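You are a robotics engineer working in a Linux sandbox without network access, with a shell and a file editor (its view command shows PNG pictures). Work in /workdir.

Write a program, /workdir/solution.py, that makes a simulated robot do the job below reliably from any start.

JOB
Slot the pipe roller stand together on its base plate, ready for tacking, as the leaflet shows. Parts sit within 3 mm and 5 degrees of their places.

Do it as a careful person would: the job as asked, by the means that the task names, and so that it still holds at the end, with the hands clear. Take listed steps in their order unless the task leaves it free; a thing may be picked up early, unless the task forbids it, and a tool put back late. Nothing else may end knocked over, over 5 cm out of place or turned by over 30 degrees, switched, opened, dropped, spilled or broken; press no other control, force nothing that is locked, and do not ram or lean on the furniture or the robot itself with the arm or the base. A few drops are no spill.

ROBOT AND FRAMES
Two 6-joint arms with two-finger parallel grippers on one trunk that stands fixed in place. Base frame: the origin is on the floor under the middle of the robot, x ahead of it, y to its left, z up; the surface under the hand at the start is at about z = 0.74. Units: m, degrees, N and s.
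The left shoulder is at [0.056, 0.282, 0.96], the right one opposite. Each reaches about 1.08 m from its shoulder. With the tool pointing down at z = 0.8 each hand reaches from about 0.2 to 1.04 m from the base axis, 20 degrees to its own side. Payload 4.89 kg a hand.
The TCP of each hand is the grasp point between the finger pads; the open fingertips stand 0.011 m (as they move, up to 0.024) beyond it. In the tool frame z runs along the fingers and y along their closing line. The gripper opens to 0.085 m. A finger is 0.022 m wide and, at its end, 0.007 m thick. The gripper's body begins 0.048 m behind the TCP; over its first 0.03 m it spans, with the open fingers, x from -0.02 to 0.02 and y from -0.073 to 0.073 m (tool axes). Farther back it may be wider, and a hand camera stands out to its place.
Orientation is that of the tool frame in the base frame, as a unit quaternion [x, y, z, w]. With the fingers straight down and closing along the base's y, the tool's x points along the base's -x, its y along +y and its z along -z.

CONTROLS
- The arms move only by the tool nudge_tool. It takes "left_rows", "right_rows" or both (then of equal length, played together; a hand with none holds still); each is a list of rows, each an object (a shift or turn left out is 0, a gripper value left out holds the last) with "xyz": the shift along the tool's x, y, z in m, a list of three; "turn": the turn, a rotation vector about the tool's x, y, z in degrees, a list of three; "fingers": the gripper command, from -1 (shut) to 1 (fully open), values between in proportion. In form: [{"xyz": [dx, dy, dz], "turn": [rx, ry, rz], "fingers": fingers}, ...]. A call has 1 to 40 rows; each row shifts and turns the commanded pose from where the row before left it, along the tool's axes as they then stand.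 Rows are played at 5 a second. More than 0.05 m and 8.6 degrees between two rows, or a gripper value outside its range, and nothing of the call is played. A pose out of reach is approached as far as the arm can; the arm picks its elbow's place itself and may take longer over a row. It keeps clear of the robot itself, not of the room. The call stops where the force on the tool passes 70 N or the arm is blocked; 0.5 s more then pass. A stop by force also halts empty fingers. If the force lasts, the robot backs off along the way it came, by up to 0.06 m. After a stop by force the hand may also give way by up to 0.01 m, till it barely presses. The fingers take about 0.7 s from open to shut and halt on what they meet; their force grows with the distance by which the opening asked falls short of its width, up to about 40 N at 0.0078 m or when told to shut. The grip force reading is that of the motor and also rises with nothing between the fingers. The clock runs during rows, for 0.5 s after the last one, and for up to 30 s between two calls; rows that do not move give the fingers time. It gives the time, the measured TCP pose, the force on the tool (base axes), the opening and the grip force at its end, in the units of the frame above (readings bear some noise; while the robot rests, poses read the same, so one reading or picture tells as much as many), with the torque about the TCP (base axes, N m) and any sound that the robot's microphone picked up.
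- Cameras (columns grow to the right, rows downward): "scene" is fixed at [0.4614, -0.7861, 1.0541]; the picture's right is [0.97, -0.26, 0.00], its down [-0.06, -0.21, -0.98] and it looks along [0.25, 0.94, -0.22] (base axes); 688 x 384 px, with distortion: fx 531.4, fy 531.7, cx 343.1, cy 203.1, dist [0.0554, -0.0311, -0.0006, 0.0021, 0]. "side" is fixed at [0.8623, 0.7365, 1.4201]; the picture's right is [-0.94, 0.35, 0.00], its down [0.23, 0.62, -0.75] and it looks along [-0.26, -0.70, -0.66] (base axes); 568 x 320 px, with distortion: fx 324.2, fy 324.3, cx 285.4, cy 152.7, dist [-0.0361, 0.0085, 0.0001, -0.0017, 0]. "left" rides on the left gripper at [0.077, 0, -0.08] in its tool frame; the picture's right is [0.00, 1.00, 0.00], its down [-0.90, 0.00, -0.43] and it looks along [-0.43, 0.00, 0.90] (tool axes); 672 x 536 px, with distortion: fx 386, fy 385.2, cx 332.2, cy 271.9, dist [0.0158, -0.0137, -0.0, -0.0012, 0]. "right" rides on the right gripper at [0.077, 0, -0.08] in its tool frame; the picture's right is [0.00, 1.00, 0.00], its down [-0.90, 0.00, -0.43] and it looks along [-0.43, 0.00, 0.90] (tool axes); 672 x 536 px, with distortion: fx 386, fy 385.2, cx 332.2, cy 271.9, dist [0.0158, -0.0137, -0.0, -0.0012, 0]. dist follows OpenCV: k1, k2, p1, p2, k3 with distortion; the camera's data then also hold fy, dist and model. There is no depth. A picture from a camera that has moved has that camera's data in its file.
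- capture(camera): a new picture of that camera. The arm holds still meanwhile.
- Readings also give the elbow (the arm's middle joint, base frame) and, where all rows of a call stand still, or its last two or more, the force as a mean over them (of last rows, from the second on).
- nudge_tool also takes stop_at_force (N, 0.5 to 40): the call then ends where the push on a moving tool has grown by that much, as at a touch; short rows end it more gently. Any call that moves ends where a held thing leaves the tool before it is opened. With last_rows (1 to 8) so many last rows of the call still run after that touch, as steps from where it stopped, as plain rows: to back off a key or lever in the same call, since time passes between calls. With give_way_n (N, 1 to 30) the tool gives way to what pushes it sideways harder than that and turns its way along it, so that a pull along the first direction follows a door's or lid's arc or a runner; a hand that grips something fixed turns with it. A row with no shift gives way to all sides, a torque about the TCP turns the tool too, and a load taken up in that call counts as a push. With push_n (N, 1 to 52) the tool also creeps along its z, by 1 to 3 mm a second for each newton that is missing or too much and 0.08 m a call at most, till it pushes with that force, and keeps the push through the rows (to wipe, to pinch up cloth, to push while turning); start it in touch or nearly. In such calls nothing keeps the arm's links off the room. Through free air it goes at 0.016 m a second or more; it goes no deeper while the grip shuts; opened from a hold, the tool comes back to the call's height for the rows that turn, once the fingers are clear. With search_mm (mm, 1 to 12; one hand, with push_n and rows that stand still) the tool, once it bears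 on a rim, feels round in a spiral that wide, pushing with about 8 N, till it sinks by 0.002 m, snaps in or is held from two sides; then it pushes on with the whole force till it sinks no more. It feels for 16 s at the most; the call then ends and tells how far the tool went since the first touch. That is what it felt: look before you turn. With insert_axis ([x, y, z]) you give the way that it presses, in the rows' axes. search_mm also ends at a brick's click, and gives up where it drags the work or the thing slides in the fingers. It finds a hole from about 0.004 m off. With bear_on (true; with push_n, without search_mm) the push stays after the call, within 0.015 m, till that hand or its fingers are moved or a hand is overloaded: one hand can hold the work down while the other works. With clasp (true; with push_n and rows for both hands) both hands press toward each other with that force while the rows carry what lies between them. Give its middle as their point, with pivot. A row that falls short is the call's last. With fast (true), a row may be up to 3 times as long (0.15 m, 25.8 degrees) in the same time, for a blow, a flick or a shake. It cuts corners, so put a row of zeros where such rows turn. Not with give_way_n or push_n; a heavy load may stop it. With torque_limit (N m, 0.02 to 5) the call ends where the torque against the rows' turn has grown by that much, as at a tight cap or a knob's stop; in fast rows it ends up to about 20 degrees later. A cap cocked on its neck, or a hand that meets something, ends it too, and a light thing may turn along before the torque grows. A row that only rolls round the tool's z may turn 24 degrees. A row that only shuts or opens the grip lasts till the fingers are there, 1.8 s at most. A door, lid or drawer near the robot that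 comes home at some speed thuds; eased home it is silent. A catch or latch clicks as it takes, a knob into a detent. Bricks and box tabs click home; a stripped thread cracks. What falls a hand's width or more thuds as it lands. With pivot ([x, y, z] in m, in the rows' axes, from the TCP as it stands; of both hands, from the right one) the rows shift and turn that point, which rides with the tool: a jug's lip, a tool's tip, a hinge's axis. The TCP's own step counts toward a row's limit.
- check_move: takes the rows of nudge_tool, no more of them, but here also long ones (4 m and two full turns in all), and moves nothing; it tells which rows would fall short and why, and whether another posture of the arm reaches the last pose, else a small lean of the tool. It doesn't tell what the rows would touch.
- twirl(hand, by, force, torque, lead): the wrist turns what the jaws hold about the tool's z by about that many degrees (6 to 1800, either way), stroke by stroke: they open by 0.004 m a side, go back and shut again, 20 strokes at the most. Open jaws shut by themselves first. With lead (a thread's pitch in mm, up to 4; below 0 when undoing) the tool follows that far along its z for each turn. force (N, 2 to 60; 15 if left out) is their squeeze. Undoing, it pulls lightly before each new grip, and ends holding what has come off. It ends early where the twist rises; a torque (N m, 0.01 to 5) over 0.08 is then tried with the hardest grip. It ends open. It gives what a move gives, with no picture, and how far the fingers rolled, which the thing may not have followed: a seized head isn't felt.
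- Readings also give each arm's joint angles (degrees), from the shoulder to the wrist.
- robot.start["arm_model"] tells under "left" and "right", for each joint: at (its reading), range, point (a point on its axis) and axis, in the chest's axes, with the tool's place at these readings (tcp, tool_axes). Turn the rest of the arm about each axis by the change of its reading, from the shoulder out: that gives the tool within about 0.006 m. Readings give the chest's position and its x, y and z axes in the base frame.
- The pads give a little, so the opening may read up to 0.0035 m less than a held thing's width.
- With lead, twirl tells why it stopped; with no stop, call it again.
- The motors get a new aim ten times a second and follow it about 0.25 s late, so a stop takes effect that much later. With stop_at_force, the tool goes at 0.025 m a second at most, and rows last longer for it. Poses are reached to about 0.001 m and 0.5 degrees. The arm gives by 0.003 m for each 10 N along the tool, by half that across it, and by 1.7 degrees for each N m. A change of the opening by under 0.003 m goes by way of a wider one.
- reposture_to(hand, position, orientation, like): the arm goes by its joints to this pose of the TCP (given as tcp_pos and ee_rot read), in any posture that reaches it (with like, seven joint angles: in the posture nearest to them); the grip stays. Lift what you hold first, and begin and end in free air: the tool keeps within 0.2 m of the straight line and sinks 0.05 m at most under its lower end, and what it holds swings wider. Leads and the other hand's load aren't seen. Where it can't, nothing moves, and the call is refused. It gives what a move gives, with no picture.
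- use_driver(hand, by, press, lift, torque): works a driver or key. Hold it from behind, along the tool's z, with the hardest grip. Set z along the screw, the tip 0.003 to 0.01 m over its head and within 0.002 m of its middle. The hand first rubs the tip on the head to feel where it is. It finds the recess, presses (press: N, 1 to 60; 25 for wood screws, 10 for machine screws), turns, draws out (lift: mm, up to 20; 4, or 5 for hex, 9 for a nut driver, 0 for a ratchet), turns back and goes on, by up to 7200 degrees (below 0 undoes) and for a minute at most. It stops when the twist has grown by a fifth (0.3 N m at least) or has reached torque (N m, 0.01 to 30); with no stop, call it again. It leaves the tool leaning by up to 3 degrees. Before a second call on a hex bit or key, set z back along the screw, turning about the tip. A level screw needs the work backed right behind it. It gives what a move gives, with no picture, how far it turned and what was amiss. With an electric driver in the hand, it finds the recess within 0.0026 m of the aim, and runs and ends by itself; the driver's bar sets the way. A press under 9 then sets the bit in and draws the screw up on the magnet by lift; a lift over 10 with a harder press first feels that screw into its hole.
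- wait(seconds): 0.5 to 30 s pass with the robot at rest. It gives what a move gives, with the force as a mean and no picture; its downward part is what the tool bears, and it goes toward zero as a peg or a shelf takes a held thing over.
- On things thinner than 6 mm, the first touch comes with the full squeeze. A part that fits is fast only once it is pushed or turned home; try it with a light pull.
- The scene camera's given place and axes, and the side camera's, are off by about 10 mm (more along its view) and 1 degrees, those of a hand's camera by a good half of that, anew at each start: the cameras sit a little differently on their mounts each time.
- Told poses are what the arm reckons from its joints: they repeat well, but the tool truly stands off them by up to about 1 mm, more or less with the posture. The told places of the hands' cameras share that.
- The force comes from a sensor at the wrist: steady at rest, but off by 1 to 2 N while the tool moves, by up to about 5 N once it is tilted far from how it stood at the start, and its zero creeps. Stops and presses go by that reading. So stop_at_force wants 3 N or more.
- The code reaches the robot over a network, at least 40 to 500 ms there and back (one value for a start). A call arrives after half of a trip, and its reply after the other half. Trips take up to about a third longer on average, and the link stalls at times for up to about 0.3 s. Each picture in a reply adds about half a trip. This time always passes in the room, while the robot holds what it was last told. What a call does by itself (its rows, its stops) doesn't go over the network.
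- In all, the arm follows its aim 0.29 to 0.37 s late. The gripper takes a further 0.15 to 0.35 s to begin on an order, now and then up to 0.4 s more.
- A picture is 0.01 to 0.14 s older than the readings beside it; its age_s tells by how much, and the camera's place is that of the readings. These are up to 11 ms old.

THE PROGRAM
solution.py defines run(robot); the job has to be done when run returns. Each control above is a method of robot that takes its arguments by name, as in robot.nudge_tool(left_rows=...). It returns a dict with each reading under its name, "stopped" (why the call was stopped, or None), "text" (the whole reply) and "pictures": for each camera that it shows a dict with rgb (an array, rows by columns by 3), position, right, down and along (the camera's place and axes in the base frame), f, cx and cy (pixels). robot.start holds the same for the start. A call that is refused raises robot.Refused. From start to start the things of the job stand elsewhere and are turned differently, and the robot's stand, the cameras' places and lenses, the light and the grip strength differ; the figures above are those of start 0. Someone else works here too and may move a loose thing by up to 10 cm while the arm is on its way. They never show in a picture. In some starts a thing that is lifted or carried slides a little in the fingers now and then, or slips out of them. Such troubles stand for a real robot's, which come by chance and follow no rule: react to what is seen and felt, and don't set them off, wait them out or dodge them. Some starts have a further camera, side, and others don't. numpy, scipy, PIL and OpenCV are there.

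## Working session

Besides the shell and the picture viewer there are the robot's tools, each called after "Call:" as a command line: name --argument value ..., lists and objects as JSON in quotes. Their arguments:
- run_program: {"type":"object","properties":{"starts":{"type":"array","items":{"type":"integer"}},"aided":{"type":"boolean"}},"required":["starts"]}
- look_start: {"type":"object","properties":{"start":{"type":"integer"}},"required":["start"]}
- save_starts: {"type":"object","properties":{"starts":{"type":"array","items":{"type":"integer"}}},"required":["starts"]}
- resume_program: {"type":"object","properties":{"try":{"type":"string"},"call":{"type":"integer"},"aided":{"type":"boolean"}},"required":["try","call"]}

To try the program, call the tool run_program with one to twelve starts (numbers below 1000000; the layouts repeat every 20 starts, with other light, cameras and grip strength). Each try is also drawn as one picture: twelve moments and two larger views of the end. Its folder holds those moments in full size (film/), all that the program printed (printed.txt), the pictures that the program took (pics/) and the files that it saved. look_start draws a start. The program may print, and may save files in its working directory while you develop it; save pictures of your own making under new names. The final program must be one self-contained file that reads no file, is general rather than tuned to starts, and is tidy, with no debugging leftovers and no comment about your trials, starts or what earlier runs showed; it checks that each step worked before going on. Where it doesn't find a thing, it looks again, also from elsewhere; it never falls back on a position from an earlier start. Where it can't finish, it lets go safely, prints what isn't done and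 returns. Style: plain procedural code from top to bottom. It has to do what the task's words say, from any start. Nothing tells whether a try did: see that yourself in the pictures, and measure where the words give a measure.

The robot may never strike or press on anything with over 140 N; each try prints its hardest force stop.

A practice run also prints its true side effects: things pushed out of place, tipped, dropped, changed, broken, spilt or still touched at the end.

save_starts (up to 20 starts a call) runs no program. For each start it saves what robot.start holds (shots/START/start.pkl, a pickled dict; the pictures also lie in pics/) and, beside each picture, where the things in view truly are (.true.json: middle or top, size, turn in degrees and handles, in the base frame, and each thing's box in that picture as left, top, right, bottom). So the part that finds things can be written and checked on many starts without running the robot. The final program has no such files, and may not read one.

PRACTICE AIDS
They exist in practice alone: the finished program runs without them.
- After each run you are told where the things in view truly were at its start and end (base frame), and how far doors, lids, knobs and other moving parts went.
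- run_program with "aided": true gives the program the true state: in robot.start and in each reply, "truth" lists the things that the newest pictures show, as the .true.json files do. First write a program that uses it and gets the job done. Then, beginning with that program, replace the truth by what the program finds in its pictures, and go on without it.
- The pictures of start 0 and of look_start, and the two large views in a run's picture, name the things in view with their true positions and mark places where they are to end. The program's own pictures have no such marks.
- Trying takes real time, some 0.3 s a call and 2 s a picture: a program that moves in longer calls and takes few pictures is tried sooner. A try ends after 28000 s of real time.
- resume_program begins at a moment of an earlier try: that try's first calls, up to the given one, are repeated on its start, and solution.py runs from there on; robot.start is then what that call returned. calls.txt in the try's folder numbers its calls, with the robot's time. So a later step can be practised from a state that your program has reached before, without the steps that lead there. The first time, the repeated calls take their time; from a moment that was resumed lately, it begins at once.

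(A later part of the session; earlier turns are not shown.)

```bash
cd /workdir/dev; cat p4_find.py
```

```text
# ---------------------------------------------------------------- finding things

GRID = np.array([2.5, 2.5, 4]) * MM
MAP_X, MAP_Y = 0.22 + GRID[0] * np.arange(384), -0.72 + GRID[1] * np.arange(576)

# How far a thing may lie from where it is expected: standing as it should, or lying anyhow.
STANDING = {"plate": spread(6, 6, 0.7, 0.15, 0.15, 3), "nut": spread(6, 6, 0.7, 1, 1, 30),
            "cheek": spread(6, 6, 0.2, 1, 0.2, 3), "web": spread(6, 6, 0.2, 1, 0.2, 3),
            "roller": spread(6, 6, 0.4, 0, 0.5, 3), "handle": spread(6, 6, 0.4, 1.5, 0.5, 3)}
ANYHOW = spread(2, 2, 2, 8, 8, 8)
# How a nut can rest: in a hole, upright, tipped, on its side, upside down. Its lean, and its hexagon's middle (mm).
NUT_RESTS = ((0, 5.5), (0, 9.5), (46, 10.6), (90, 9.5), (180, 5.5))
NUT_MIDDLE = pose(z=5.5 * MM)
HOLDERS = {"cheek": "rack", "web": "rack", "roller": "board", "handle": "board"}


def viewpoint(hand, point, distance, yaw=0, pitch=0, roll=0):
    """The tool pose from which the hand's camera has a point in the part of its picture that the fingers leave free."""
    turn = pose(yaw=yaw, pitch=pitch, roll=roll) @ DOWN
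    aimed = apply(turn @ cell["mount"][hand], np.array([0, -0.15, 1]) * distance)
    return within_reach(hand, pose(*(point - aimed)) @ turn)


def look_over_table(variant):
    """Pictures of the whole table from high above; each variant takes them from other places."""
    views = []
    for hand, side in zip(HANDS, (1, -1)):
        y, yaw, height = ((0.22, 0, 0.38), (0.1, -40, 0.33), (0.36, 35, 0.33))[variant % 3]
        for x, pitch in ((0.48, 0), (0.64, -8), (0.78, -20)):
            T = pose(x, side * (y + 0.04) - 0.04, cell["table"] + height, pitch=pitch) @ pose(yaw=side * yaw) @ DOWN
            travel(hand, within_reach(hand, T))
            views.append(look(hand))
    return views


def edge_map(views, xs, ys, zs):
    """The edges that the views show on the levels of a grid, as a spectrum, and the grid's corner."""
    fields = [cv2.GaussianBlur(view["field"] * view["free"][..., None], (0, 0), 1.8) for view in views]
    levels = []
    for z in zs:
        ground = np.stack(np.broadcast_arrays(xs[:, None], ys, z), -1)
        total, seen = 0, 0
        for view, field in zip(views, fields):
            pixels = project(view, ground)
            ahead = unit(np.gradient(pixels, axis=0)) @ [1, -1j]
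            total, seen = total - lookup(field, pixels) @ [1, 1j] * ahead ** 2, seen + lookup(view["free"], pixels)
        levels.append(total / np.maximum(seen, 1))
    return fftn(np.dstack(levels).astype(np.complex64)), np.array([xs[0], ys[0], zs[0]])


def scan(edges, kind, rest, turns, count):
    """Shifts and turns a thing, from the pose it rests in, all over an edge map. Returns its likeliest poses."""
    spectrum, corner = edges
    points, tangents = edges_from([0, 0, 20], kind, rest)
    best, which = -1, 0
    for turn in turns:
        T = pose(yaw=turn) @ rest
        cells = -np.round(apply(T, points) / GRID).astype(int) % spectrum.shape
        kernel = np.zeros(spectrum.shape, np.complex64)
        kernel[tuple(cells.T)] = (tangents @ T[:2, :3].T @ [1, 1j]) ** 2
        scores = ifftn(spectrum * fftn(kernel)).real / np.abs(kernel).sum()
        best, which = np.maximum(scores, best), np.where(scores > best, turn, which)
    poses = []
    for _ in range(count):
        i, j, k = np.unravel_index(best.argmax(), best.shape)
        poses.append(pose(*(corner + GRID * [i, j, k]), which[i, j, k]) @ rest)
        best[max(i - 6, 0):i + 7, max(j - 6, 0):j + 7] = -1
    return poses


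def best_view(views, kind, T):
    """The view that shows most of a thing."""
    return max(views, key=lambda view: len(visible_edges(view, kind, T)[0])
               / np.linalg.norm(view["camera"][:3, 3] - T[:3, 3]) ** 0.5)


def find_flat(views, kind, top):
    """Finds the plate, the rack or the board by its outline. Returns the pose and the share of its edges found."""
    span, fits = np.arange(-16, 16.1, 2), []
    for T in scan(edge_map(views, MAP_X, MAP_Y, [cell["table"] + top]), kind, np.eye(4), range(-90, 90, 2), 6):
        if all(gap(T, U)[0] > 0.1 for other, U in scenery() if other in ("plate", "rack", "board") and other != kind):
            fits.append(locate(best_view(views, kind, T), kind, T, shifts(x=span, y=span, rz=(-2, -1, 0, 1, 2)),
                               spread(10, 10, 4, 0.7, 0.7, 3), scenery(*of_kind(kind)), 2))
    return best_of(fits)


def note(kind, T):
    cell["things"].append({"kind": kind, "pose": T})


def forget(things):
    cell["things"] = [thing for thing in cell["things"] if not any(thing is other for other in things)]


def unknown(kind):
    """How many parts of a kind are yet to be found."""
    return len(PARTS[kind]["seats"]) - len(of_kind(kind))


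def plate_pose():
    return of_kind("plate")[0]["pose"]


def on_plate(part):
    return (np.abs(apply(inv(plate_pose()), part["pose"][:3, 3])[:2]) < SHAPES["plate"][0]["high"][:2]).all()


def set_pose(thing, T):
    """Notes where a thing is; the parts that sit on the plate go with it."""
    thing["pose"] = T
    for part in cell["things"]:
        if "seat" in part:
            part["pose"] = plate_pose() @ part["seat"]


def find_base(kind, views):
    """Finds the plate, the rack or the board, from elsewhere if these views don't show it."""
    top = {"plate": 8, "rack": 10, "board": 12}[kind] * MM
    for variant in range(1, 5):
        T, share = find_flat(views, kind, top)
        if share > (0.6 if kind == "plate" else 0.45):
            break
        views = look_over_table(variant)
    else:
        return False
    T = pose(*T[:2, 3], cell["table"] + top, yaw_of(T))
    if of_kind(kind):
        before = of_kind(kind)[0]
        set_pose(before, min((T, T @ pose(yaw=180)), key=lambda U: gap(U, before["pose"])[1]))
    else:
        note(kind, T)
    return True


def find_leaflet(views):
    """Finds the leaflet, which the hands have to keep clear of."""
    places = pose(z=cell["table"]) @ shifts(x=np.arange(650, 1200, 7), y=np.arange(-400, 500, 14),
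                                            rz=np.arange(-116, -63, 2))
    points, tangents = edges_from([0, -0.3, 0.5], "leaflet", np.eye(4))
    scores = sum(match(view, points[::7], tangents[::7], places, 3) for view in views)
    T, share, _ = refine(views, "leaflet", places[scores.argmax()], spread(15, 15, 0.3, 0.1, 0.1, 3), (),
                         (8, 6, 4, 3, 2, 2))
    forget(of_kind("leaflet"))
    note("leaflet", T)
    return share


def calibrate(hand):
    """Finds how the camera truly sits on the hand, from several views of the plate."""
    plate, told, sightings = of_kind("plate")[0], cell["mount"][hand], []
    span, loose = np.arange(-16, 16.1, 2), spread(10, 10, 10, 2, 2, 3)
    for angles in ((0, 0, 0), (0, 20, 0), (-60, 0, 15), (-120, 0, 0), (0, -15, 0), (60, 0, -15), (120, 0, 0)):
        travel(hand, viewpoint(hand, plate_pose()[:3, 3], 0.26, *angles))
        view = look(hand)
        steps = shifts(x=span, y=span, z=(-8, -4, 0, 4, 8), rz=(-2, -1, 0, 1, 2))
        T = locate(view, "plate", plate_pose(), steps, loose, scenery(plate))[0]
        T, share, _ = refine([view], "plate", T, loose, scenery(plate), (3, 2, 1.5, 1, 1, 1))
        if share < 0.6:
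            continue
        sightings.append((view["tool"], inv(view["camera"]) @ T))
        level = pose(*T[:2, 3], cell["table"] + 8 * MM, yaw_of(T))

        def misfit(v):
            mount, place = told @ from_vector(v[:6]), level @ from_vector(v[6:])
            errors = [to_vector(inv(at) @ place @ inv(seen) @ inv(mount)) / spread(0.3, 0.3, 0.3, 0.1, 0.1, 0.1)
                      for at, seen in sightings]
            return np.r_[np.ravel(errors), v / np.r_[spread(6, 6, 6, 0.7, 0.7, 0.7), spread(50, 50, 1, 0.1, 0.1, 20)]]

        v = least_squares(misfit, np.zeros(12), x_scale=MM).x
        cell["mount"][hand] = told @ from_vector(v[:6])
        set_pose(plate, level @ from_vector(v[6:]))
    cell["calibrated"][hand] = len(sightings) >= 5 and np.abs(misfit(v)).max() < 6
    if not cell["calibrated"][hand]:
        cell["mount"][hand] = told
    return cell["calibrated"][hand]


def nearer_hand(point):
    return HANDS[bool(point[1] < 0)]


def unexplained(view):
    """The view without the edges of the known things in its edge field."""
    known = np.zeros_like(view["field"])
    for thing in cell["things"]:
        points, tangents = visible_edges(view, thing["kind"], thing["pose"], scenery(thing))
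        if len(points):
            T, half = thing["pose"], (3 if thing["kind"] not in PARTS else 1) * MM * tangents
            for a, b in zip(project(view, apply(T, points - half)), project(view, apply(T, points + half))):
                dx, dy = unit(b - a).tolist()
                cv2.line(known, a.round().astype(int), b.round().astype(int), (dy * dy - dx * dx, -2 * dx * dy), 5)
    return dict(view, field=view["field"] * ((unit(view["field"]) * known).sum(2, keepdims=True) < 0.6))


def novelty(views, kind, T):
    """How much of a part's outline the edge fields show, if it lies at T. What other things would hide counts less."""
    found, count = 0, 0
    for view in views:
        points, tangents = visible_edges(view, kind, T, scenery())
        found += len(points) * match(view, points, tangents, T[None])[0] if len(points) else 0
        count += (len(points) + len(edges_from(view["camera"][:3, 3], kind, T)[0]) / 2) / 1.5
    return found / count


def find_in_holder(kind, variant):
    """Finds the parts of a kind that stand in the rack or on the board."""
    name = HOLDERS[kind]
    holder = of_kind(name)[0]
    hand = nearer_hand(holder["pose"][:3, 3])
    yaw, pitch = ((0, -18), (35, -12), (-35, -5))[variant % 3]
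    travel(hand, viewpoint(hand, holder["pose"][:3, 3] + [0, 0, 0.02], 0.29, yaw, pitch))
    view = look(hand)
    span = np.arange(-16, 16.1, 2)
    T, share = locate(view, name, holder["pose"], shifts(x=span, y=span, rz=(-2, -1, 0, 1, 2)),
                      spread(8, 8, 0.1, 0.05, 0.05, 3), scenery(holder))
    if share > 0.4:
        holder["pose"] = T
    span = np.arange(-100, 100.1, 1.5)
    if name == "rack":
        layouts = [shifts(x=np.arange(-18, 18.1, 1.5), y=span, z=[6.5], rz=(-1, 0, 1))]
    else:
        layouts = [shifts(x=span, y=span, z=[25 if kind == "roller" else 0], rz=[turn]) for turn in (0, 90)]
    poses, scores = holder["pose"] @ np.vstack(layouts), []
    for layout in layouts:
        middle = holder["pose"] @ pose(z=layout[0, 2, 3], yaw=yaw_of(layout[0]))
        points, tangents = edges_from(view["camera"][:3, 3], kind, middle, [(name, holder["pose"])])
        sparse = slice(None, None, len(points) // 120 + 1)
        scores.append(match(view, points[sparse], tangents[sparse], holder["pose"] @ layout, 1.2))
    scores, span = np.concatenate(scores), np.arange(-2, 2.1, 1)
    for _ in range(8):
        for other, U in scenery():
            if other in PARTS and other != "nut":
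                scores[np.linalg.norm(poses[:, :2, 3] - U[:2, 3], axis=1) < 0.027] = -1
        if not unknown(kind):
            break
        best = poses[scores.argmax()]
        T, share = locate(view, kind, best, shifts(x=span, y=span, rz=span), STANDING[kind], scenery(), 1)
        scores[np.linalg.norm(poses[:, :2, 3] - best[:2, 3], axis=1) < 0.008] = -1
        if share > (0.68 if name == "rack" else 0.55) and novelty([unexplained(view)], kind, T) > 0.2:
            note(kind, T)


def ground_under(points):
    """The height of whatever a small thing would stand on at a point, or at each of a stack."""
    tops = [T[2, 3] * (np.abs(apply(inv(T), points)[..., :2]) < SHAPES[kind][0]["high"][:2]).all(-1)
            for kind, T in scenery() if kind in ("plate", "rack", "board")]
    return np.maximum(np.max(tops, axis=0), cell["table"])


def point_under(view, pixel, z):
    """The point at a height that a pixel shows."""
    fx, fy, cx, cy = view["lens"][:4]
    ray = cv2.undistortPoints(np.float32([[pixel]]), np.array([[fx, 0, cx], [0, fy, cy], [0, 0, 1]]),
                              np.array(view["lens"][4:], float))[0, 0]
    eye, ray = view["camera"][:3, 3], view["camera"][:3, :3] @ np.r_[ray, 1]
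    return eye + ray * (z - eye[2]) / min(ray[2], -0.05)


def red_spots(view, kind):
    """The middles of the spots in a view that have the size and colour of a nut or a roller and are no known thing."""
    image, free, eye = view["image"], view["free"] > 0, view["camera"][:3, 3]
    grey, redness = image.mean(2), np.log((image[..., 0] + 8) / (image[..., 1] + 8))
    table = free & (view["level"] > np.median(view["level"][free]))
    redness -= np.median(redness[table])
    glint = grey > np.maximum(1.35 * cv2.medianBlur(grey.astype(np.uint8), 41), np.median(grey[table]))
    size, masks = 55 * MM, [redness > 0.5]
    if kind == "nut":
        size, masks = 22 * MM, [redness > 0.2, redness > 0.32, redness > 0.45, glint | (redness > 0.2)]
    spots = []
    for mask in masks:
        mask = cv2.morphologyEx((mask & free).astype(np.uint8), cv2.MORPH_OPEN, np.ones((2, 2)))
        for left, top, width, height, area in cv2.connectedComponentsWithStats(mask)[2][1:]:
            pixel = left + width / 2 - 1, top + height / 2 - 1
            spot = point_under(view, pixel, cell["table"] + 0.37 * size)
            spot = point_under(view, pixel, ground_under(spot) + 0.37 * size)
            scale = (spot - eye) @ view["camera"][:3, 2] / view["lens"][0] / size
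            if (area * scale ** 2 > (0.145 if kind == "nut" else 0.3) and 0.55 < max(width, height) * scale < 1.9
                    and MAP_X[0] < spot[0] < MAP_X[-1] and MAP_Y[0] < spot[1] < MAP_Y[-1]
                    and not hidden(eye, spot[None], scenery())[0]
                    and all(np.linalg.norm(spot - other) > 0.006 for other in spots)):
                spots.append(spot)
    return spots


def fit_nut(views, spot):
    """Fits a nut that lies about here, in whichever way. Returns its pose and the share of edges found."""
    grounds = {ground_under(T[:3, 3] + spot) for T in shifts(x=(-9, 0, 9), y=(-9, 0, 9))}
    at_hole = np.linalg.norm(apply(inv(plate_pose()), spot)[:2] / MM - NUT_HOLES, axis=1).min() < 10
    span, guesses = np.arange(-7.5, 7.6, 1.5), []
    for ground in (pose(*spot[:2], z) for z in grounds):
        steps = ground @ shifts(x=span, y=span, rz=(-7, 0, 7))
        for lean, height in NUT_RESTS[0 if at_hole else 1:]:
            for yaw in range(0, 360 if lean % 180 else 60, 20):
                rest, scores = pose(z=height * MM, yaw=yaw, roll=lean) @ inv(NUT_MIDDLE), np.zeros(len(steps))
                for view in views:
                    points, tangents = visible_edges(view, "nut", ground @ rest, scenery())
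                    if len(points) > 40:
                        scores += match(view, points[::2], tangents[::2], steps @ rest, 1.2)
                guesses.append((scores.max(), steps[scores.argmax()] @ rest))
    guesses.sort(key=lambda guess: -guess[0])
    fits = []
    for _, guess in guesses[:10]:
        T, share, _ = refine(views, "nut", guess, ANYHOW, scenery(), (2.5, 2, 1.5, 1, 1, 1))
        level, spigot = min(product(grounds, (0, 4 * MM)), key=lambda rest: abs(sum(rest) - T[2, 3]))
        if lean_of(T) < 8 and abs(level + spigot - T[2, 3]) < 2 * MM:
            T, share = pose(*T[:2, 3], level + spigot, yaw_of(T)), share if spigot or at_hole else 0
        fits.append((T, share))
    return best_of(fits)


def look_around(spot, distance, yaws):
    """Close pictures of a spot from several sides."""
    hand, views = nearer_hand(spot), []
    for yaw in yaws:
        travel(hand, viewpoint(hand, spot, distance, yaw))
        views.append(look(hand))
    return views


def is_new(kind, T):
    return all(gap(T, other["pose"])[0] > 0.012 for other in of_kind(kind))


def inspect_nut(spot):
    """Looks closely at what may be a nut. Notes it, and tells so, if both its shape and its colour agree."""
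    views = look_around(spot, 0.22, (-55, 55))
    T, share = fit_nut(views, spot)
    middle = (T @ NUT_MIDDLE)[:2, 3]
    coppery = sum(any(np.linalg.norm(red[:2] - middle) < 5 * MM for red in red_spots(view, "nut")) for view in views)
    found = share + 0.1 * coppery > 0.78 and is_new("nut", T)
    if found:
        note("nut", T)
    return found


def find_nuts(views):
    """Inspects the spots in these views that look most like nuts, until all nuts are known."""
    fits, span = [], np.arange(-4.5, 4.6, 1.5)
    for view in views:
        for spot in red_spots(view, "nut"):
            T = pose(*spot[:2], ground_under(spot) + 4 * MM)
            fits.append(locate(view, "nut", T, shifts(x=span, y=span, rz=np.arange(-24, 31, 6)),
                               STANDING["nut"], scenery(), 2))
    done = [nut["pose"] for nut in of_kind("nut")]
    for T, share in sorted(fits, key=lambda fit: -fit[1]):
        if share > 0.4 and unknown("nut") and all(gap(T, U)[0] > 0.016 for U in done):
            inspect_nut(T[:3, 3])
            done.append(T)


def sunk(kind, T):
    """How far a part at T reaches into the ground under it."""
    points = apply(T, edges_from([0, 0, -20], kind, T)[0])
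    return np.max(ground_under(points) - points[:, 2])


def rests_of(kind):
    """The ways a fallen part can lie, from flat to steep, each with its lowest point at height 0."""
    angles = [(pitch, roll) for pitch in range(-33, 34, 11) for roll in range(0, 136, 15)
              if roll == 0 or kind != "roller"]
    angles.sort(key=lambda angle: abs(angle[0]) + min(abs(angle[1] - 90), angle[1] + 20) / 2)
    rests = [pose(pitch=pitch, roll=roll) for pitch, roll in angles]
    return [raised(T, sunk(kind, T) - cell["table"]) for T in rests]


def fit_fallen(views, kind, T, grounded=False):
    """Fits a part that lies about as at T, or on the ground under that. Returns its pose and a score."""
    upward = np.abs(T[2, :3])
    doubt = spread(*(5 - 4.6 * upward), *(1.2 + 7 * upward)) if grounded else spread(5, 5, 5, 8, 8, 8)
    doubt[3] *= kind != "roller"
    T, share, _ = refine(views, kind, raised(T, grounded * sunk(kind, T)), doubt, scenery(), (5, 4, 3, 2, 1.5, 1, 1))
    T = raised(T, max(sunk(kind, T) - MM, 0))
    possible = is_new(kind, T) and not behind_leaflet(T[:3, 3])
    return T, possible * (0.7 * novelty(views, kind, T) + 0.3 * share + 0.03 * grounded)


def inspect_fallen(kind, spot):
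    """Looks closely for a part that lies about here, in whichever way. Notes it, and tells so, if it is there."""
    views = [unexplained(view) for view in look_around(np.r_[spot, cell["table"] + 0.02], 0.29, (-100, 0, 100))]
    span, fits = np.arange(-48, 48), []
    edges = edge_map(views, spot[0] + GRID[0] * span, spot[1] + GRID[1] * span, cell["table"] + GRID[2] * np.r_[-2:22])
    for rest in rests_of(kind):
        fits += [fit_fallen(views, kind, T, grounded)
                 for T in scan(edges, kind, rest, range(0, 360, 5), 3) for grounded in (False, True)]
        fits = [best_of(fits), fit_fallen(views, kind, best_of(fits)[0])]
        if best_of(fits)[1] > 0.56:
            break
    T, score = best_of(fits)
    if score > 0.48:
        note(kind, T)
    return score > 0.48


def find_fallen(kind, views):
    """Looks for a part where these views show something like it, and where a part was last lost."""
    if kind == "roller":
        places = [(pose(*spot), 1) for view in views for spot in red_spots(view, kind)]
    else:
        views = [unexplained(view) for view in views]
        edges = edge_map(views, MAP_X, MAP_Y, cell["table"] + GRID[2] * np.r_[-2:8])
        places = [fit_fallen(views, kind, T, True)
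                  for rest in (rests_of(kind)[0], np.eye(4)) for T in scan(edges, kind, rest, range(0, 360, 5), 10)]
    done = []
    for T, _ in sorted(places + [(cell["lost"], 0.4)], key=lambda place: -place[1]):
        spot = (T @ pose(z=0.02))[:2, 3]
        if len(done) < 3 and all(np.linalg.norm(spot - other) > 0.06 for other in done):
            if inspect_fallen(kind, spot):
                return
            done.append(spot)


def survey():
    """Finds the plate, the leaflet and the holders, sets up both hand cameras and finds the parts."""
    views = look_over_table(0)
    if not find_base("plate", views):
        return False
    find_leaflet(views)
    for hand in HANDS:
        if not (calibrate(hand) or find_base("plate", look_over_table(1)) and calibrate(hand)):
            return False
    for view in views:
        place_camera(view)
    find_leaflet(views)
    if not (find_base("board", views) and find_base("rack", views)):
        return False
    for kind in HOLDERS:
        find_in_holder(kind, 0)
    find_nuts(views)
    cell["lost"] = cell["home"] = of_kind("rack")[0]["pose"]
    return True
```

```bash
cd /workdir/dev; cat p1_shapes.py p2_see.py; cat hook_log.py hook_drop.py; cat /tmp/ed.py /tmp/ev.sh
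```

```text
"""Slots the pipe roller stand together: nuts, cheeks, webs, rollers, handles."""
from itertools import product

import cv2
import numpy as np
from scipy.fft import fftn, ifftn
from scipy.optimize import least_squares, linear_sum_assignment
from scipy.spatial.transform import Rotation

MM = 0.001


# ---------------------------------------------------------------- poses

def pose(x=0.0, y=0.0, z=0.0, yaw=0.0, pitch=0.0, roll=0.0):
    """A 4 x 4 pose from metres and degrees."""
    T = np.eye(4)
    T[:3, :3] = Rotation.from_euler("ZYX", [yaw, pitch, roll], degrees=True).as_matrix()
    T[:3, 3] = x, y, z
    return T


def from_vector(v):
    """The pose (or stack of poses) of a shift and a rotation vector."""
    v = np.asarray(v, float)
    T = np.zeros(v.shape[:-1] + (4, 4))
    T[..., :3, :3] = Rotation.from_rotvec(v[..., 3:]).as_matrix()
    T[..., :3, 3] = v[..., :3]
    T[..., 3, 3] = 1
    return T


def to_vector(T):
    return np.r_[T[:3, 3], Rotation.from_matrix(T[:3, :3]).as_rotvec()]


def spread(x, y, z, rx, ry, rz):
    """Uncertainties of a pose, from millimetres and degrees."""
    return np.r_[np.array([x, y, z]) * MM, np.radians([rx, ry, rz])]


def inv(T):
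    return np.linalg.inv(T)


def apply(T, points):
    return np.asarray(points) @ T[:3, :3].T + T[:3, 3]


def unit(v):
    return v / np.maximum(np.linalg.norm(v, axis=-1, keepdims=True), 1e-12)


def yaw_of(T):
    return np.degrees(np.arctan2(T[1, 0], T[0, 0]))


def lean_of(T):
    return np.degrees(np.arccos(np.clip(T[2, 2], -1, 1)))


def raised(T, height):
    return pose(z=height) @ T


def gap(A, B):
    """Distance (m) and angle (degrees) between two poses."""
    v = to_vector(inv(A) @ B)
    return np.linalg.norm(v[:3]), np.degrees(np.linalg.norm(v[3:]))


# ---------------------------------------------------------------- the parts' shapes (drawn in mm)

def box(x, y, length, width):
    return np.array([[-1, -1], [1, -1], [1, 1], [-1, 1]]) * [length / 2, width / 2] + [x, y]


def ring(x, y, diameter, corners=16, turn=0.0):
    a = np.radians(turn) + np.arange(corners) * 2 * np.pi / corners
    return np.c_[np.cos(a), np.sin(a)] * diameter / 2 + [x, y]


def mirrored(half):
    half = np.array(half, float)
    return np.vstack([half, half[::-1] * [-1, 1]])


def prism(outline, low, high, holes=(), frame=np.eye(4), step=2.5):
    """An outline extruded along the frame's z: a raster to block sight lines, and its edges."""
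    corner = outline.min(0)
    raster = np.zeros(np.ceil((outline.max(0) - corner) * 4).astype(int)[::-1] + 1, np.uint8)
    solid = {"frame": frame, "raster": raster,
             "low": np.r_[corner, low] * MM, "high": np.r_[outline.max(0), high] * MM}
    points, tangents, outward = [], [], []
    for k, loop in enumerate([outline] + [hole[::-1] for hole in holes]):
        cv2.fillPoly(raster, [np.round((loop - corner) * 4).astype(np.int32)], int(k == 0))
        if step is None:
            return solid
        sides = np.roll(loop, -1, 0) - loop
        for start, side, before in zip(loop, sides, np.roll(sides, 1, 0)):
            length = np.linalg.norm(side)
            count = max(1, round(length / step))
            tangent = np.r_[side / length, 0]
            normal = np.array([tangent[1], -tangent[0], 0])
            for level, face in ((low, -1), (high, 1)):
                for i in range(count):
                    points.append(np.r_[start + side * (i + 0.5) / count, level])
                    tangents.append(tangent)
                    outward.append(normal + [0, 0, face])
            if unit(before) @ tangent[:2] < 0.87:
                count = max(2, round((high - low) / step))
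                for i in range(count):
                    points.append(np.r_[start, low + (high - low) * (i + 0.5) / count])
                    tangents.append([0, 0, 1])
                    outward.append(normal + np.r_[unit(before)[::-1] * [1, -1], 0])
    return dict(solid, points=apply(frame, np.array(points) * MM),
                tangents=np.array(tangents) @ frame[:3, :3].T,
                outward=unit(np.array(outward)) @ frame[:3, :3].T)


def tube(path, diameter, step=2.5, glint=0):
    """A round bar along a path, or the glint that runs this high over a level one. Its outline depends on the eye."""
    path = np.array(path, float)
    points, tangents = [], []
    for a, b in zip(path[:-1], path[1:]):
        count = max(1, round(np.linalg.norm(b - a) / step))
        points += [a + (b - a) * (i + 0.5) / count for i in range(count)]
        tangents += [unit(b - a)] * count
    return {"axis": np.array(points) * MM, "tangents": np.array(tangents), "radius": diameter / 2 * MM,
            "glint": glint * MM}


UPRIGHT = pose(roll=90)
ENDWISE = pose(pitch=90)
NUT_HOLES = [(x, y) for x in (-122, 122) for y in (-59, 59)]
PLATE_HOLES = ([ring(x, y, 14.4) for x, y in NUT_HOLES]
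               + [ring(x, y, 8.8, 12) for x in (-122, 122) for y in (-24, 24)]
               + [box(x, y, 24.7, 5.7) for x in (-48, 48) for y in (-28, 28)]
               + [box(x, y, 5.7, 16.7) for x in (-80, 0, 80) for y in (-54, 54)])
CHEEK = mirrored([(36, 0), (36, -5.6), (37.4, -7), (58.6, -7), (60, -5.6), (60, 0), (95, 0), (95, 41),
                  (92, 44), (85.4, 44), (82.9, 41), (82.9, 21.7), (77.1, 21.7), (77.1, 41), (74.6, 44),
                  (64, 68), (57, 68), (54.5, 64), (54.5, 49), (41.5, 49), (41.5, 64), (39, 68),
                  (32.5, 68), (5.4, 44), (2.9, 41), (2.9, 21.7)])
WEB = mirrored([(23.1, 0), (25.1, 2.7), (25.1, 22.3), (30.9, 22.3), (30.9, 2.7), (32.9, 0), (46, 0),
                (46, -5.6), (47.4, -7), (60.6, -7), (62, -5.6), (62, 0), (68, 0), (68, 10), (36, 44)])
LOOP = mirrored([(24, 7)] + [(10 + 14 * np.cos(a), 41 + 14 * np.sin(a)) for a in np.linspace(0, np.pi / 2, 9)])

# Every part's origin is on the level where it seats, with z up and y the way that the fingers close on it.
SHAPES = {
    "plate": [prism(box(0, 0, 290, 160), -8, 0, PLATE_HOLES, step=4)],
    "nut": [prism(ring(0, 0, 21.94, 6), 0, 11, [ring(0, 0, 10, 24)], step=1.2),
            prism(ring(0, 0, 13.6, 24), -4, 0, [ring(0, 0, 10, 24)])],
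    "cheek": [prism(CHEEK, -2.5, 2.5, frame=UPRIGHT, step=1.7)],
    "web": [prism(WEB, -2.5, 2.5, frame=UPRIGHT, step=1.7)],
    "roller": [prism(ring(0, 0, 50, 48), -21.5, 21.5, frame=ENDWISE),
               prism(ring(0, 0, 47, 48), -23, 23, frame=ENDWISE),
               prism(ring(0, 0, 12, 24), -37.5, 37.5, frame=ENDWISE),
               tube([(-21.5, 0, 0), (21.5, 0, 0)], 50, 1.5),
               tube([(23, 0, 0), (37, 0, 0)], 12, 1), tube([(-37, 0, 0), (-23, 0, 0)], 12, 1)],
    "handle": [tube([(x, 0, z) for x, z in LOOP], 10, 1.5), tube([(x, 0, z) for x, z in LOOP], 2.8, 2, glint=2.9),
               prism(np.vstack([mirrored([(28, 0), (28, 46), (23, 55), (14, 59)]),
                                mirrored([(20, 0), (20, 44), (13, 51)])[::-1]]), -3.5, 3.5,
                     frame=UPRIGHT, step=None)]
              + [prism(ring(x, 0, 15, 24), 0, 2) for x in (-24, 24)]
              + [tube([(x, 0, -6.5), (x, 0, -0.5)], 8, 1) for x in (-24, 24)],
    "rack": [prism(box(0, 0, 170, 212), -10, 0, step=4)]
            + [prism(box(0, 42 * i + side, 160, 8), 0, 12, step=6) for i in range(-2, 3) for side in (-7, 7)],
    "board": [prism(box(0, 0, 220, 220), -12, 0, step=4)],
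    "leaflet": [prism(box(0, 150, 420, 300), -depth, 0, frame=pose(z=6 * MM, roll=60), step=step)
                for depth, step in ((1, 6), (150, None))],
}


# ---------------------------------------------------------------- fitting shapes to pictures

def project(view, points):
    """Pixels of points in the base frame."""
    c = (points - view["camera"][:3, 3]) @ view["camera"][:3, :3]
    depth = np.maximum(c[..., 2], 0.01)
    x, y = np.clip(c[..., 0] / depth, -1.5, 1.5), np.clip(c[..., 1] / depth, -1.5, 1.5)
    fx, fy, cx, cy, k1, k2, p1, p2, k3 = view["lens"]
    r = np.minimum(x * x + y * y, 1.6)
    s = 1 + r * (k1 + r * (k2 + r * k3))
    return np.stack([fx * (x * s + 2 * p1 * x * y + p2 * (r + 2 * x * x)) + cx,
                     fy * (y * s + p1 * (r + 2 * y * y) + 2 * p2 * x * y) + cy], -1)


def hidden(eye, points, things):
    """Which points lie behind one of the things, given as (kind, pose), as seen from the eye."""
    blocked = np.zeros(len(points), bool)
    for kind, T in things:
        for solid in SHAPES[kind]:
            if "raster" not in solid:
                continue
            back = inv(T @ solid["frame"])
            start = apply(back, points)
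            ray = apply(back, eye) - start
            ray[np.abs(ray) < 1e-9] = 1e-9
            a, b = (solid["low"] - start) / ray, (solid["high"] - start) / ray
            near = np.maximum(np.minimum(a, b).max(1), 0)
            far = np.minimum(np.maximum(a, b).min(1), 1)
            hit = np.flatnonzero((near < far) & ~blocked)
            t = near[hit, None] + (far - near)[hit, None] * np.linspace(0.02, 0.98, 24)
            cell = (start[hit, None, :2] + t[..., None] * ray[hit, None, :2] - solid["low"][:2]) * 4 / MM
            cell = np.round(cell).astype(int)
            blocked[hit] = solid["raster"][cell[..., 1], cell[..., 0]].any(1)
    return blocked


def edges_from(eye, kind, T, others=()):
    """Points and tangents, in the part's frame, of those of its edges that can be seen from the eye."""
    points, tangents, outward = [], [], []
    for solid in SHAPES[kind]:
        if "axis" in solid:
            shown = np.abs(solid["tangents"] @ T[2, :3]) < (0.5 if solid["glint"] else 2)
            axis, along = solid["axis"][shown] + solid["glint"] * T[2, :3], solid["tangents"][shown]
            toward = unit(apply(inv(T), eye) - axis)
            for side in (unit(np.cross(along, toward)), unit(np.cross(toward, along))):
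                points.append(axis + solid["radius"] * side)
                tangents.append(along)
                outward.append(15 * toward if solid["glint"] else side)
        elif "points" in solid:
            points.append(solid["points"])
            tangents.append(solid["tangents"])
            outward.append(solid["outward"])
    points, tangents, outward = np.vstack(points), np.vstack(tangents), np.vstack(outward)
    keep = ~hidden(eye, apply(T, points + 0.4 * MM * outward), [(kind, T)] + list(others))
    return points[keep], tangents[keep]


def visible_edges(view, kind, T, others=()):
    points, tangents = edges_from(view["camera"][:3, 3], kind, T, others)
    keep = in_view(view, apply(T, points)) if len(points) else []
    return points[keep], tangents[keep]


def lookup(image, pixels, outside=0):
    pixels = pixels.astype(np.float32)
    flat = pixels.reshape(len(pixels), -1, 2)
    values = cv2.remap(image, flat[..., 0], flat[..., 1], cv2.INTER_LINEAR, borderValue=outside)
    return values.reshape(pixels.shape[:-1] + image.shape[2:])


def in_view(view, points):
    return lookup(view["free"], project(view, points)) > 0.99


def picture_normals(view, points, tangents):
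    pixels = project(view, points)
    along = unit(project(view, points + 0.2 * MM * tangents) - pixels)
    return pixels, along[:, ::-1] * [1, -1]


def edge_profiles(view, pixels, normals, reach):
    """Edge strength along each normal, in half-pixel steps out to the reach."""
    offsets = np.arange(-2 * reach - 1, 2 * reach + 2) / 2
    along = normals[:, ::-1] * [1, -1]
    grid = (pixels[:, None, None] + offsets[None, :, None, None] * normals[:, None, None]
            + np.array([-1.2, 0, 1.2])[None, None, :, None] * along[:, None, None])
    values = lookup(view["image"], grid).mean(2)
    slope = np.linalg.norm(values[:, 2:] - values[:, :-2], axis=2)
    free = lookup(view["free"], grid[:, 1:-1, 1]) > 0.99
    return offsets[1:-1], slope * free / lookup(view["level"], pixels, 255)[:, None]


def nearest_edges(view, pixels, normals, width):
    """For each model point, the offset to the picture's likeliest edge and how clear that is."""
    offsets, strength = edge_profiles(view, pixels, normals, int(2.5 * width + 2))
    left, middle, right = strength[:, :-2], strength[:, 1:-1], strength[:, 2:]
    peak = (middle > left) & (middle >= right) & (left > 0) & (right > 0)
    clear = peak * middle ** 2 / (middle ** 2 + view["faint"] ** 2)
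    rows = np.arange(len(pixels))
    best = (clear * middle ** 0.3 * np.exp(-0.5 * (offsets[1:-1] / width) ** 2)).argmax(1)
    left, middle, right = left[rows, best], middle[rows, best], right[rows, best]
    fine = 0.25 * (right - left) / np.maximum(2 * middle - left - right, 1e-9)
    return offsets[1:-1][best] + np.clip(fine, -0.25, 0.25), clear[rows, best]


def refine(views, kind, T, doubt, others=(), widths=(4, 3, 2, 1.5, 1, 1), prior=None):
    """Fits a part's pose to its edges. doubt: how far it may lie from the prior, in its own axes.

    Returns the pose, the share of its edges that were found, and the fit's information matrix.
    """
    prior = T if prior is None else prior
    doubt = np.maximum(doubt, 1e-7)
    share, information = 0.0, np.zeros((6, 6))
    for k, width in enumerate(widths):
        if k % 2 == 0:
            edges = [visible_edges(view, kind, T, others) for view in views]
        rows, offsets, weights = [], [], []
        for view, (points, tangents) in zip(views, edges):
            if len(points) < 6:
                continue
            pixels, normals = picture_normals(view, apply(T, points), tangents @ T[:3, :3].T)
            offset, clear = nearest_edges(view, pixels, normals, width)
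            moved = [project(view, apply(T @ from_vector(step), points)) for step in 1e-5 * np.eye(6)]
            rows.append(((np.array(moved) - pixels) * normals).sum(2).T / 1e-5)
            offsets.append(offset)
            weights.append(clear)
        if not rows:
            break
        J, offset, clear = np.vstack(rows), np.concatenate(offsets), np.concatenate(weights)
        step = np.zeros(6)
        for _ in range(4):
            miss = offset - J @ step
            weight = clear / (1 + (miss / (0.7 * width)) ** 2) ** 2 / (1.5 * width) ** 2
            information = J.T @ (J * weight[:, None])
            step = np.linalg.solve(information + np.diag(doubt ** -2),
                                   J.T @ (weight * offset) - to_vector(inv(prior) @ T) / doubt ** 2)
        T = T @ from_vector(step)
        share = float(np.mean(clear * (np.abs(offset - J @ step) < 1.2)))
    return T, share, information


def edge_field(image, level, faint):
    """The direction of the picture's edges as doubled angles, of length 1 where an edge is clear."""
    gx, gy = cv2.Sobel(image, -1, 1, 0, scale=1 / 8), cv2.Sobel(image, -1, 0, 1, scale=1 / 8)
    xx, xy, yy = (gx * gx).sum(2), (gx * gy).sum(2), (gy * gy).sum(2)
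    return np.dstack([xx - yy, 2 * xy]) / (xx + yy + (faint * level) ** 2)[..., None]


def shifts(x=(0,), y=(0,), z=(0,), rx=(0,), ry=(0,), rz=(0,)):
    """All combinations of these shifts (mm) and turns (degrees), as poses."""
    return from_vector(np.stack(np.meshgrid(x, y, z, rx, ry, rz), -1).reshape(-1, 6) * spread(1, 1, 1, 1, 1, 1))


def match(view, points, tangents, poses, blur=0.8):
    """How well the picture's edges run along these model edges, for each pose of a stack."""
    field = cv2.GaussianBlur(view["field"] * view["free"][..., None], (0, 0), blur)
    ends = np.vstack([points, points + 0.2 * MM * tangents])
    scores = []
    for part in np.array_split(poses, len(poses) * len(ends) // 300000 + 1):
        pixels = project(view, ends @ part[:, :3, :3].transpose(0, 2, 1) + part[:, None, :3, 3])
        dx, dy = np.moveaxis(unit(pixels[:, len(points):] - pixels[:, :len(points)]), 2, 0)
        found = lookup(field, pixels[:, :len(points)])
        scores.append((found[..., 0] * (dy * dy - dx * dx) - found[..., 1] * 2 * dx * dy).mean(1))
    return np.concatenate(scores)


def best_of(fits):
    return max(fits, key=lambda fit: fit[1], default=(None, 0))


def locate(view, kind, T, steps, doubt, others=(), tries=3):
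    """Fits a part that lies at T or some of the steps away from it. Returns its pose and the share of edges found."""
    points, tangents = visible_edges(view, kind, T, others)
    if len(points) < 12:
        return T, 0.0
    sparse = slice(None, None, len(points) // 200 + 1)
    poses = T @ steps
    scores = match(view, points[sparse], tangents[sparse], poses)
    corners = project(view, points[::len(points) // 8] @ poses[:, :3, :3].transpose(0, 2, 1) + poses[:, None, :3, 3])
    fits = []
    for _ in range(tries):
        best = scores.argmax()
        fits.append(refine([view], kind, poses[best], doubt, others, (2.5, 2, 1.5, 1, 1, 1), T)[:2])
        scores[np.linalg.norm(corners - corners[best], axis=2).max(1) < 6] = -1
    return best_of(fits)


# ================= development hooks
import pickle as _pk, time as _tm, traceback as _tb
np.set_printoptions(precision=2, suppress=True, linewidth=220)
_L = {'f': None, 'views': [], 'truth': None, 'n': 0}
def _log(*a):
    if _L['f'] is None: _L['f'] = open('log.txt', 'w')
    print('%6.1f' % cell.get('reading', {}).get('t', 0), *a, file=_L['f'], flush=True)
def _v(T): return to_vector(T) / spread(1, 1, 1, 1, 1, 1)
class _Proxy:
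    def __init__(s, r): s.r = r; s.start = r.start; s.Refused = r.Refused
    def __getattr__(s, n):
        f = getattr(s.r, n)
        def g(**k):
            r = f(**k); _L['n'] += 1
            if 'truth' in r and r['truth'] and n == 'capture': _L['truth'] = r['truth']
            if n == 'nudge_tool':
                h = 'left' if 'left_rows' in k else 'right'
                o = {a: b for a, b in k.items() if 'rows' not in a and a != 'insert_axis'}
                if o or r['stopped'] or 'fingers' in k[h + '_rows'][0]:
                    _log('  #%d' % _L['n'], h, o, 'p', np.array(r[h + '_tcp_pos']) * 1000, 'F', r[h + '_force'], 'w', r[h + '_gripper_width'], (r['stopped'] or '').replace('the force on the tool changed by as much as was asked','TOUCH').split(';')[0][:110])
                    if 'search_mm' in k or 'push_n' in k: _log('     ', [l for l in r['text'].split('\n') if not l.startswith(('left','right','chest','t:'))])
            elif n != 'capture': _log('  #%d' % _L['n'], n, k, r.get('stopped'))
            return r
        return g
def _wrap(name, show):
    f = globals()[name]
    def g(*a, **k):
        t = _tm.process_time(); r = f(*a, **k); s = show(r, *a, **k)
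        if s is not None: _log(name, s, '[%.1fs]' % (_tm.process_time() - t))
        return r
    globals()[name] = g
def _look(r, hand):
    _L['views'].append({'hand': hand, 'tool': r['tool'], 'opening': r['opening'], 'mount': cell['mount'][hand], 'calibrated': cell['calibrated'][hand], 'lens': r['lens'],
                        'things': [dict(t) for t in cell['things']], 'truth': _L['truth'], 'call': _L['n'], 'fits': []})
    r['index'] = len(_L['views']) - 1
    cv2.imwrite('v%03d.png' % r['index'], _L['rgb'][..., ::-1])
    _L['views'][-1]['t'] = cell['reading']['t']
_mv = make_view
def make_view(hand, picture, T, opening):
    _L['rgb'] = picture['rgb']; return _mv(hand, picture, T, opening)
def _locate(r, view, kind, T, *a, **k):
    if 'index' in view: _L['views'][view['index']]['fits'].append((kind, T, r[0], r[1]))
    return 'v%s %s d=%s share %.2f' % (view.get('index'), kind, _v(inv(T) @ r[0]), r[1])
_wrap('look', _look); _wrap('locate', _locate)
_wrap('calibrate', lambda r, h: '%s %s mount %s plate %s' % (h, r, _v(inv(_L['m0'][h]) @ cell['mount'][h]), _v(plate_pose())))
def _route(r, *a):
    if not r: return 'none'
    p, q = r
    return '%s %s at %s lean %.0f -> %s lean %.0f %s cost %.1f tool lean %.0f/%.0f grip %s w%s' % (q['way'], p['kind'], p['pose'][:3, 3] * 1000, lean_of(p['pose']), q['place'][:2, 3] * 1000, lean_of(q['place']), q['hand'], q['cost'],
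        180 - lean_of(p['pose'] @ q['turn'] @ q['grip']), 180 - lean_of(q['place'] @ q['grip']), _v(q['grip']).round(), q['width'])
_wrap('next_step', _route); _wrap('next_transfer', lambda r, p, g, h=None: _route(r) if h else None)
for _n in ('grasp', 'pick', 'place', 'advance', 'inspect_nut'): _wrap(_n, lambda r, *a: '==> %s' % bool(r))
_wrap('hand_over', lambda r, *a: '==> %s' % r['way'])
_wrap('inspect_fallen', lambda r, k, s: '%s v%d spot %s ==> %s %s best %.2f truth %s' % (k, len(_L['views']) - 3, s * 1000, r, (_v(cell['things'][-1]['pose']), lean_of(cell['things'][-1]['pose'])) if r else '', _L.pop('best', 0),
      [(t['centre'], t['yaw'], t['tilt']) for t in (_L['truth'] or []) if k in t['name']]))
def _ff(r, views, *a):
    if len(views) == 3: _L['best'] = max(_L.get('best', 0), r[1])
    elif r[1] > .3: return ((r[0][:3, 3] * 1000).round().tolist(), round(r[1], 2))
_wrap('fit_fallen', _ff)
_wrap('set_down', lambda r, *a: 'done')
def _tr(T, kind):
    c = [t for t in (_L['truth'] or []) if kind in t['name'] and np.linalg.norm(np.array(t['centre'][:2]) - T[:2, 3]) < 0.02]
    return [(t['centre'], t['yaw'], t['tilt']) for t in c]
_wrap('fit_nut', lambda r, v, s: 'v%d %s yaw %.0f lean %.0f share %.2f truth %s' % (v[0]['index'], (r[0] @ NUT_MIDDLE)[:3, 3] * 1000, yaw_of(r[0]), lean_of(r[0]), r[1], _tr(r[0], 'nut')))
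_rv, _rf = review, refine
def refine(*a, **k):
    r = _rf(*a, **k); _L.setdefault('shares', []).append(round(r[1], 2)); return r
def review(hand, part):
    before = part['pose']; r = _rv(hand, part)
    _log('review ==>', r, 'seated' if 'seat' in part else 'NOT SEATED', part['kind'], _v(inv(before) @ part['pose']), _L['shares'][-4:], _tr(before, part['kind']))
    return r
_aip = all_in_place
def all_in_place():
    r = _aip(); _log('all_in_place ==>', r, _L['shares'][-13:]); return r
_wrap('find_flat', lambda r, v, k, t: '%s %s %.2f' % (k, None if r[0] is None else _v(r[0]), r[1]))
_wrap('find_leaflet', lambda r, v: '%s %.2f' % (_v(of_kind('leaflet')[0]['pose']), r))
_wrap('find_nuts', lambda r, v: '%s' % [(t['pose'][:3, 3] * 1000).round().tolist() for t in of_kind('nut')])
_wrap('find_in_holder', lambda r, k, v: '%s %s' % (k, [_v(t['pose'])[[0, 1, 2, 5]].round(1).tolist() for t in of_kind(k)]))
_begin = begin
def begin(robot):
    _begin(robot); _L['m0'] = dict(cell['mount'])
_run = run
def run(robot):
    t = _tm.time()
    try: _run(_Proxy(robot))
    except Exception:
        _log(_tb.format_exc()); print(_tb.format_exc()[-600:])
    finally:
        _pk.dump({'views': _L['views'], 'things': cell.get('things'), 'mount': cell.get('mount')}, open('views.pkl', 'wb'))
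        print('t=%.0f real=%.0f views=%d' % (cell['reading']['t'], _tm.time() - t, len(_L['views'])))

# ================= practice harness: lets parts go on the way, to exercise the recovery
_drops = {'cheek': 1, 'web': 1, 'roller': 1, 'handle': 1}
_pick = pick
def pick(part, route):
    kind, hand = part['kind'], route['hand']
    if not _drops.get(kind) or on_plate(part) or lean_of(part["pose"])>8: return _pick(part, route)
    rng = _L.setdefault('rng', np.random.default_rng(int(abs(cell['mount']['left'][0, 3]) * 1e9)))
    _drops[kind] -= 1
    if not grasp(part, route): return False
    if rng.random() < 0.35:
        move(hand, raised(cell['aim'][hand], rng.uniform(0.03, 0.07)), step=0.012)
    else:
        move(hand, raised(cell['aim'][hand], HOVER), step=0.012)
        A, B = at_height(cell['aim'][hand], cell['table'] + 0.17), at_height(plate_pose() @ route['place'] @ route['grip'], cell['table'] + 0.17)
        cross(hand, A @ from_vector(to_vector(inv(A) @ B) * rng.uniform(0, 1)))
    _log('HARNESS lets go of', kind, 'at', tool(hand)[:3, 3] * 1000)
    set_fingers(hand, (route['width'] + 8) * MM); set_fingers(hand, 0)
    part['pose'] = tool(hand) @ inv(route['grip'])
    return False
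_fit_all = fit_all
def fit_all(kind):
    if kind != 'nut':
        _fit_all(kind); _log('FIT_ALL', kind, 'missing', missing(kind))
    return True
def sub(f, a, b, n=1):
    s=open(f).read(); assert s.count(a)>=1, (f,a); assert n==0 or s.count(a)==n, (f,a,s.count(a)); open(f,'w').write(s.replace(a,b))
def between(f, a, b, new):
    s=open(f).read(); i=s.index(a); j=s.index(b,i) if b else len(s); open(f,'w').write(s[:i]+new+s[j:])
#!/bin/bash
grep -E "HARNESS|all_in_place|DRAG|FIT_ALL|next_step|inspect_fallen|hand_over|review|left the tool|Traceback|grasp ==> False|place ==> False|refused|70 N" /workdir/runs/$1/log.txt | sed -E 's/ +/ /g; s/np.float64//g; s/array//g; s/truth.*//; s/ \[[0-9.]+s\]//; s/\.[0-9]+([], ])/\1/g; s/ grip \[.*//; s/(review ==> \w+ (NOT )?\w+ \w+).*/\1/; s/next_step //; s/inspect_fallen/insp/; s/-> \[[^]]*\] lean [0-9]+ //' | cut -c1-${2:-130} | uniq -f1
```

```bash
cd /workdir/runs; ls | tail -8; for r in $(ls | grep -E "^0?19"); do echo $r; grep -n -B3 -A3 "push_n': 18" $r/log.txt | cut -c1-330; done; grep -l "push_n': 18" */log.txt
```

```text
018_start421
018_start426
018_start441
018_start446
019_start401
019_start406
019_start426
019_start441
019_start401
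019_start406
019_start426
439-1233.1   #477 left {} p [560.2 252.6 917.2] F [0.6, 0.4, 0.6] w 0.0 
440-1246.2 locate v130 handle d=[ 0.03  0.05 -0.34 -0.96 -0.22  1.13] share 0.65 [0.1s]
441-1248.9   #482 left {'stop_at_force': 4} p [700.   29.3 779.4] F [-0.1, 1.1, 1.4] w 0.0 stopped in row 14 (left hand): TOUCH
442:1252.4   #483 left {'push_n': 18} p [703.5  27.5 773.6] F [-0.4, -0.1, 1.0] w 0.0 stopped in row 4 (left hand): the force on the tool passed its limit at 70 N (the readings are from after the 
443-1252.4       ['stops so far: 1, the hardest at 70 N', 'stopped in row 4 (left hand): the force on the tool passed its limit at 70 N (the readings are from after the stop); the commanded pose is now the measured one']
444-1272.6 inspect_fallen handle v131 spot [748.41   2.25] ==> True (array([666.18,  65.24, 756.93,  97.16,  41.55,  32.04]), np.float64(103.60873876567221)) best 0.57 truth [] [4.4s]
445-1272.6 advance ==> True [4.7s]
--
451-1272.6   #492 left {} p [750.4  -5.  958.9] F [-0.8, 0.2, -0.1] w 0.0 
452-1288.7 locate v134 handle d=[ 0.71  0.32  0.19 -0.28  0.45  1.47] share 0.55 [0.1s]
453-1291.3   #497 left {'stop_at_force': 4} p [705.3  28.1 773.7] F [-0.1, -1.3, 1.3] w 0.0 stopped in row 14 (left hand): TOUCH
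454:1294.7   #498 left {'push_n': 18} p [751.4  -9.8 763.7] F [-5.9, 4.4, 13.2] w 0.0 
455-1294.7       ['stops so far: 1, the hardest at 70 N']
456-1325.1 inspect_fallen handle v135 spot [751.52  -9.98] ==> True (array([694.27,  45.49, 748.54,  85.56,  38.07,  38.13]), np.float64(91.3266307334605)) best 0.55 truth [] [85.9s]
457-1325.1 advance ==> True [86.2s]
019_start441
019_start426/log.txt
```

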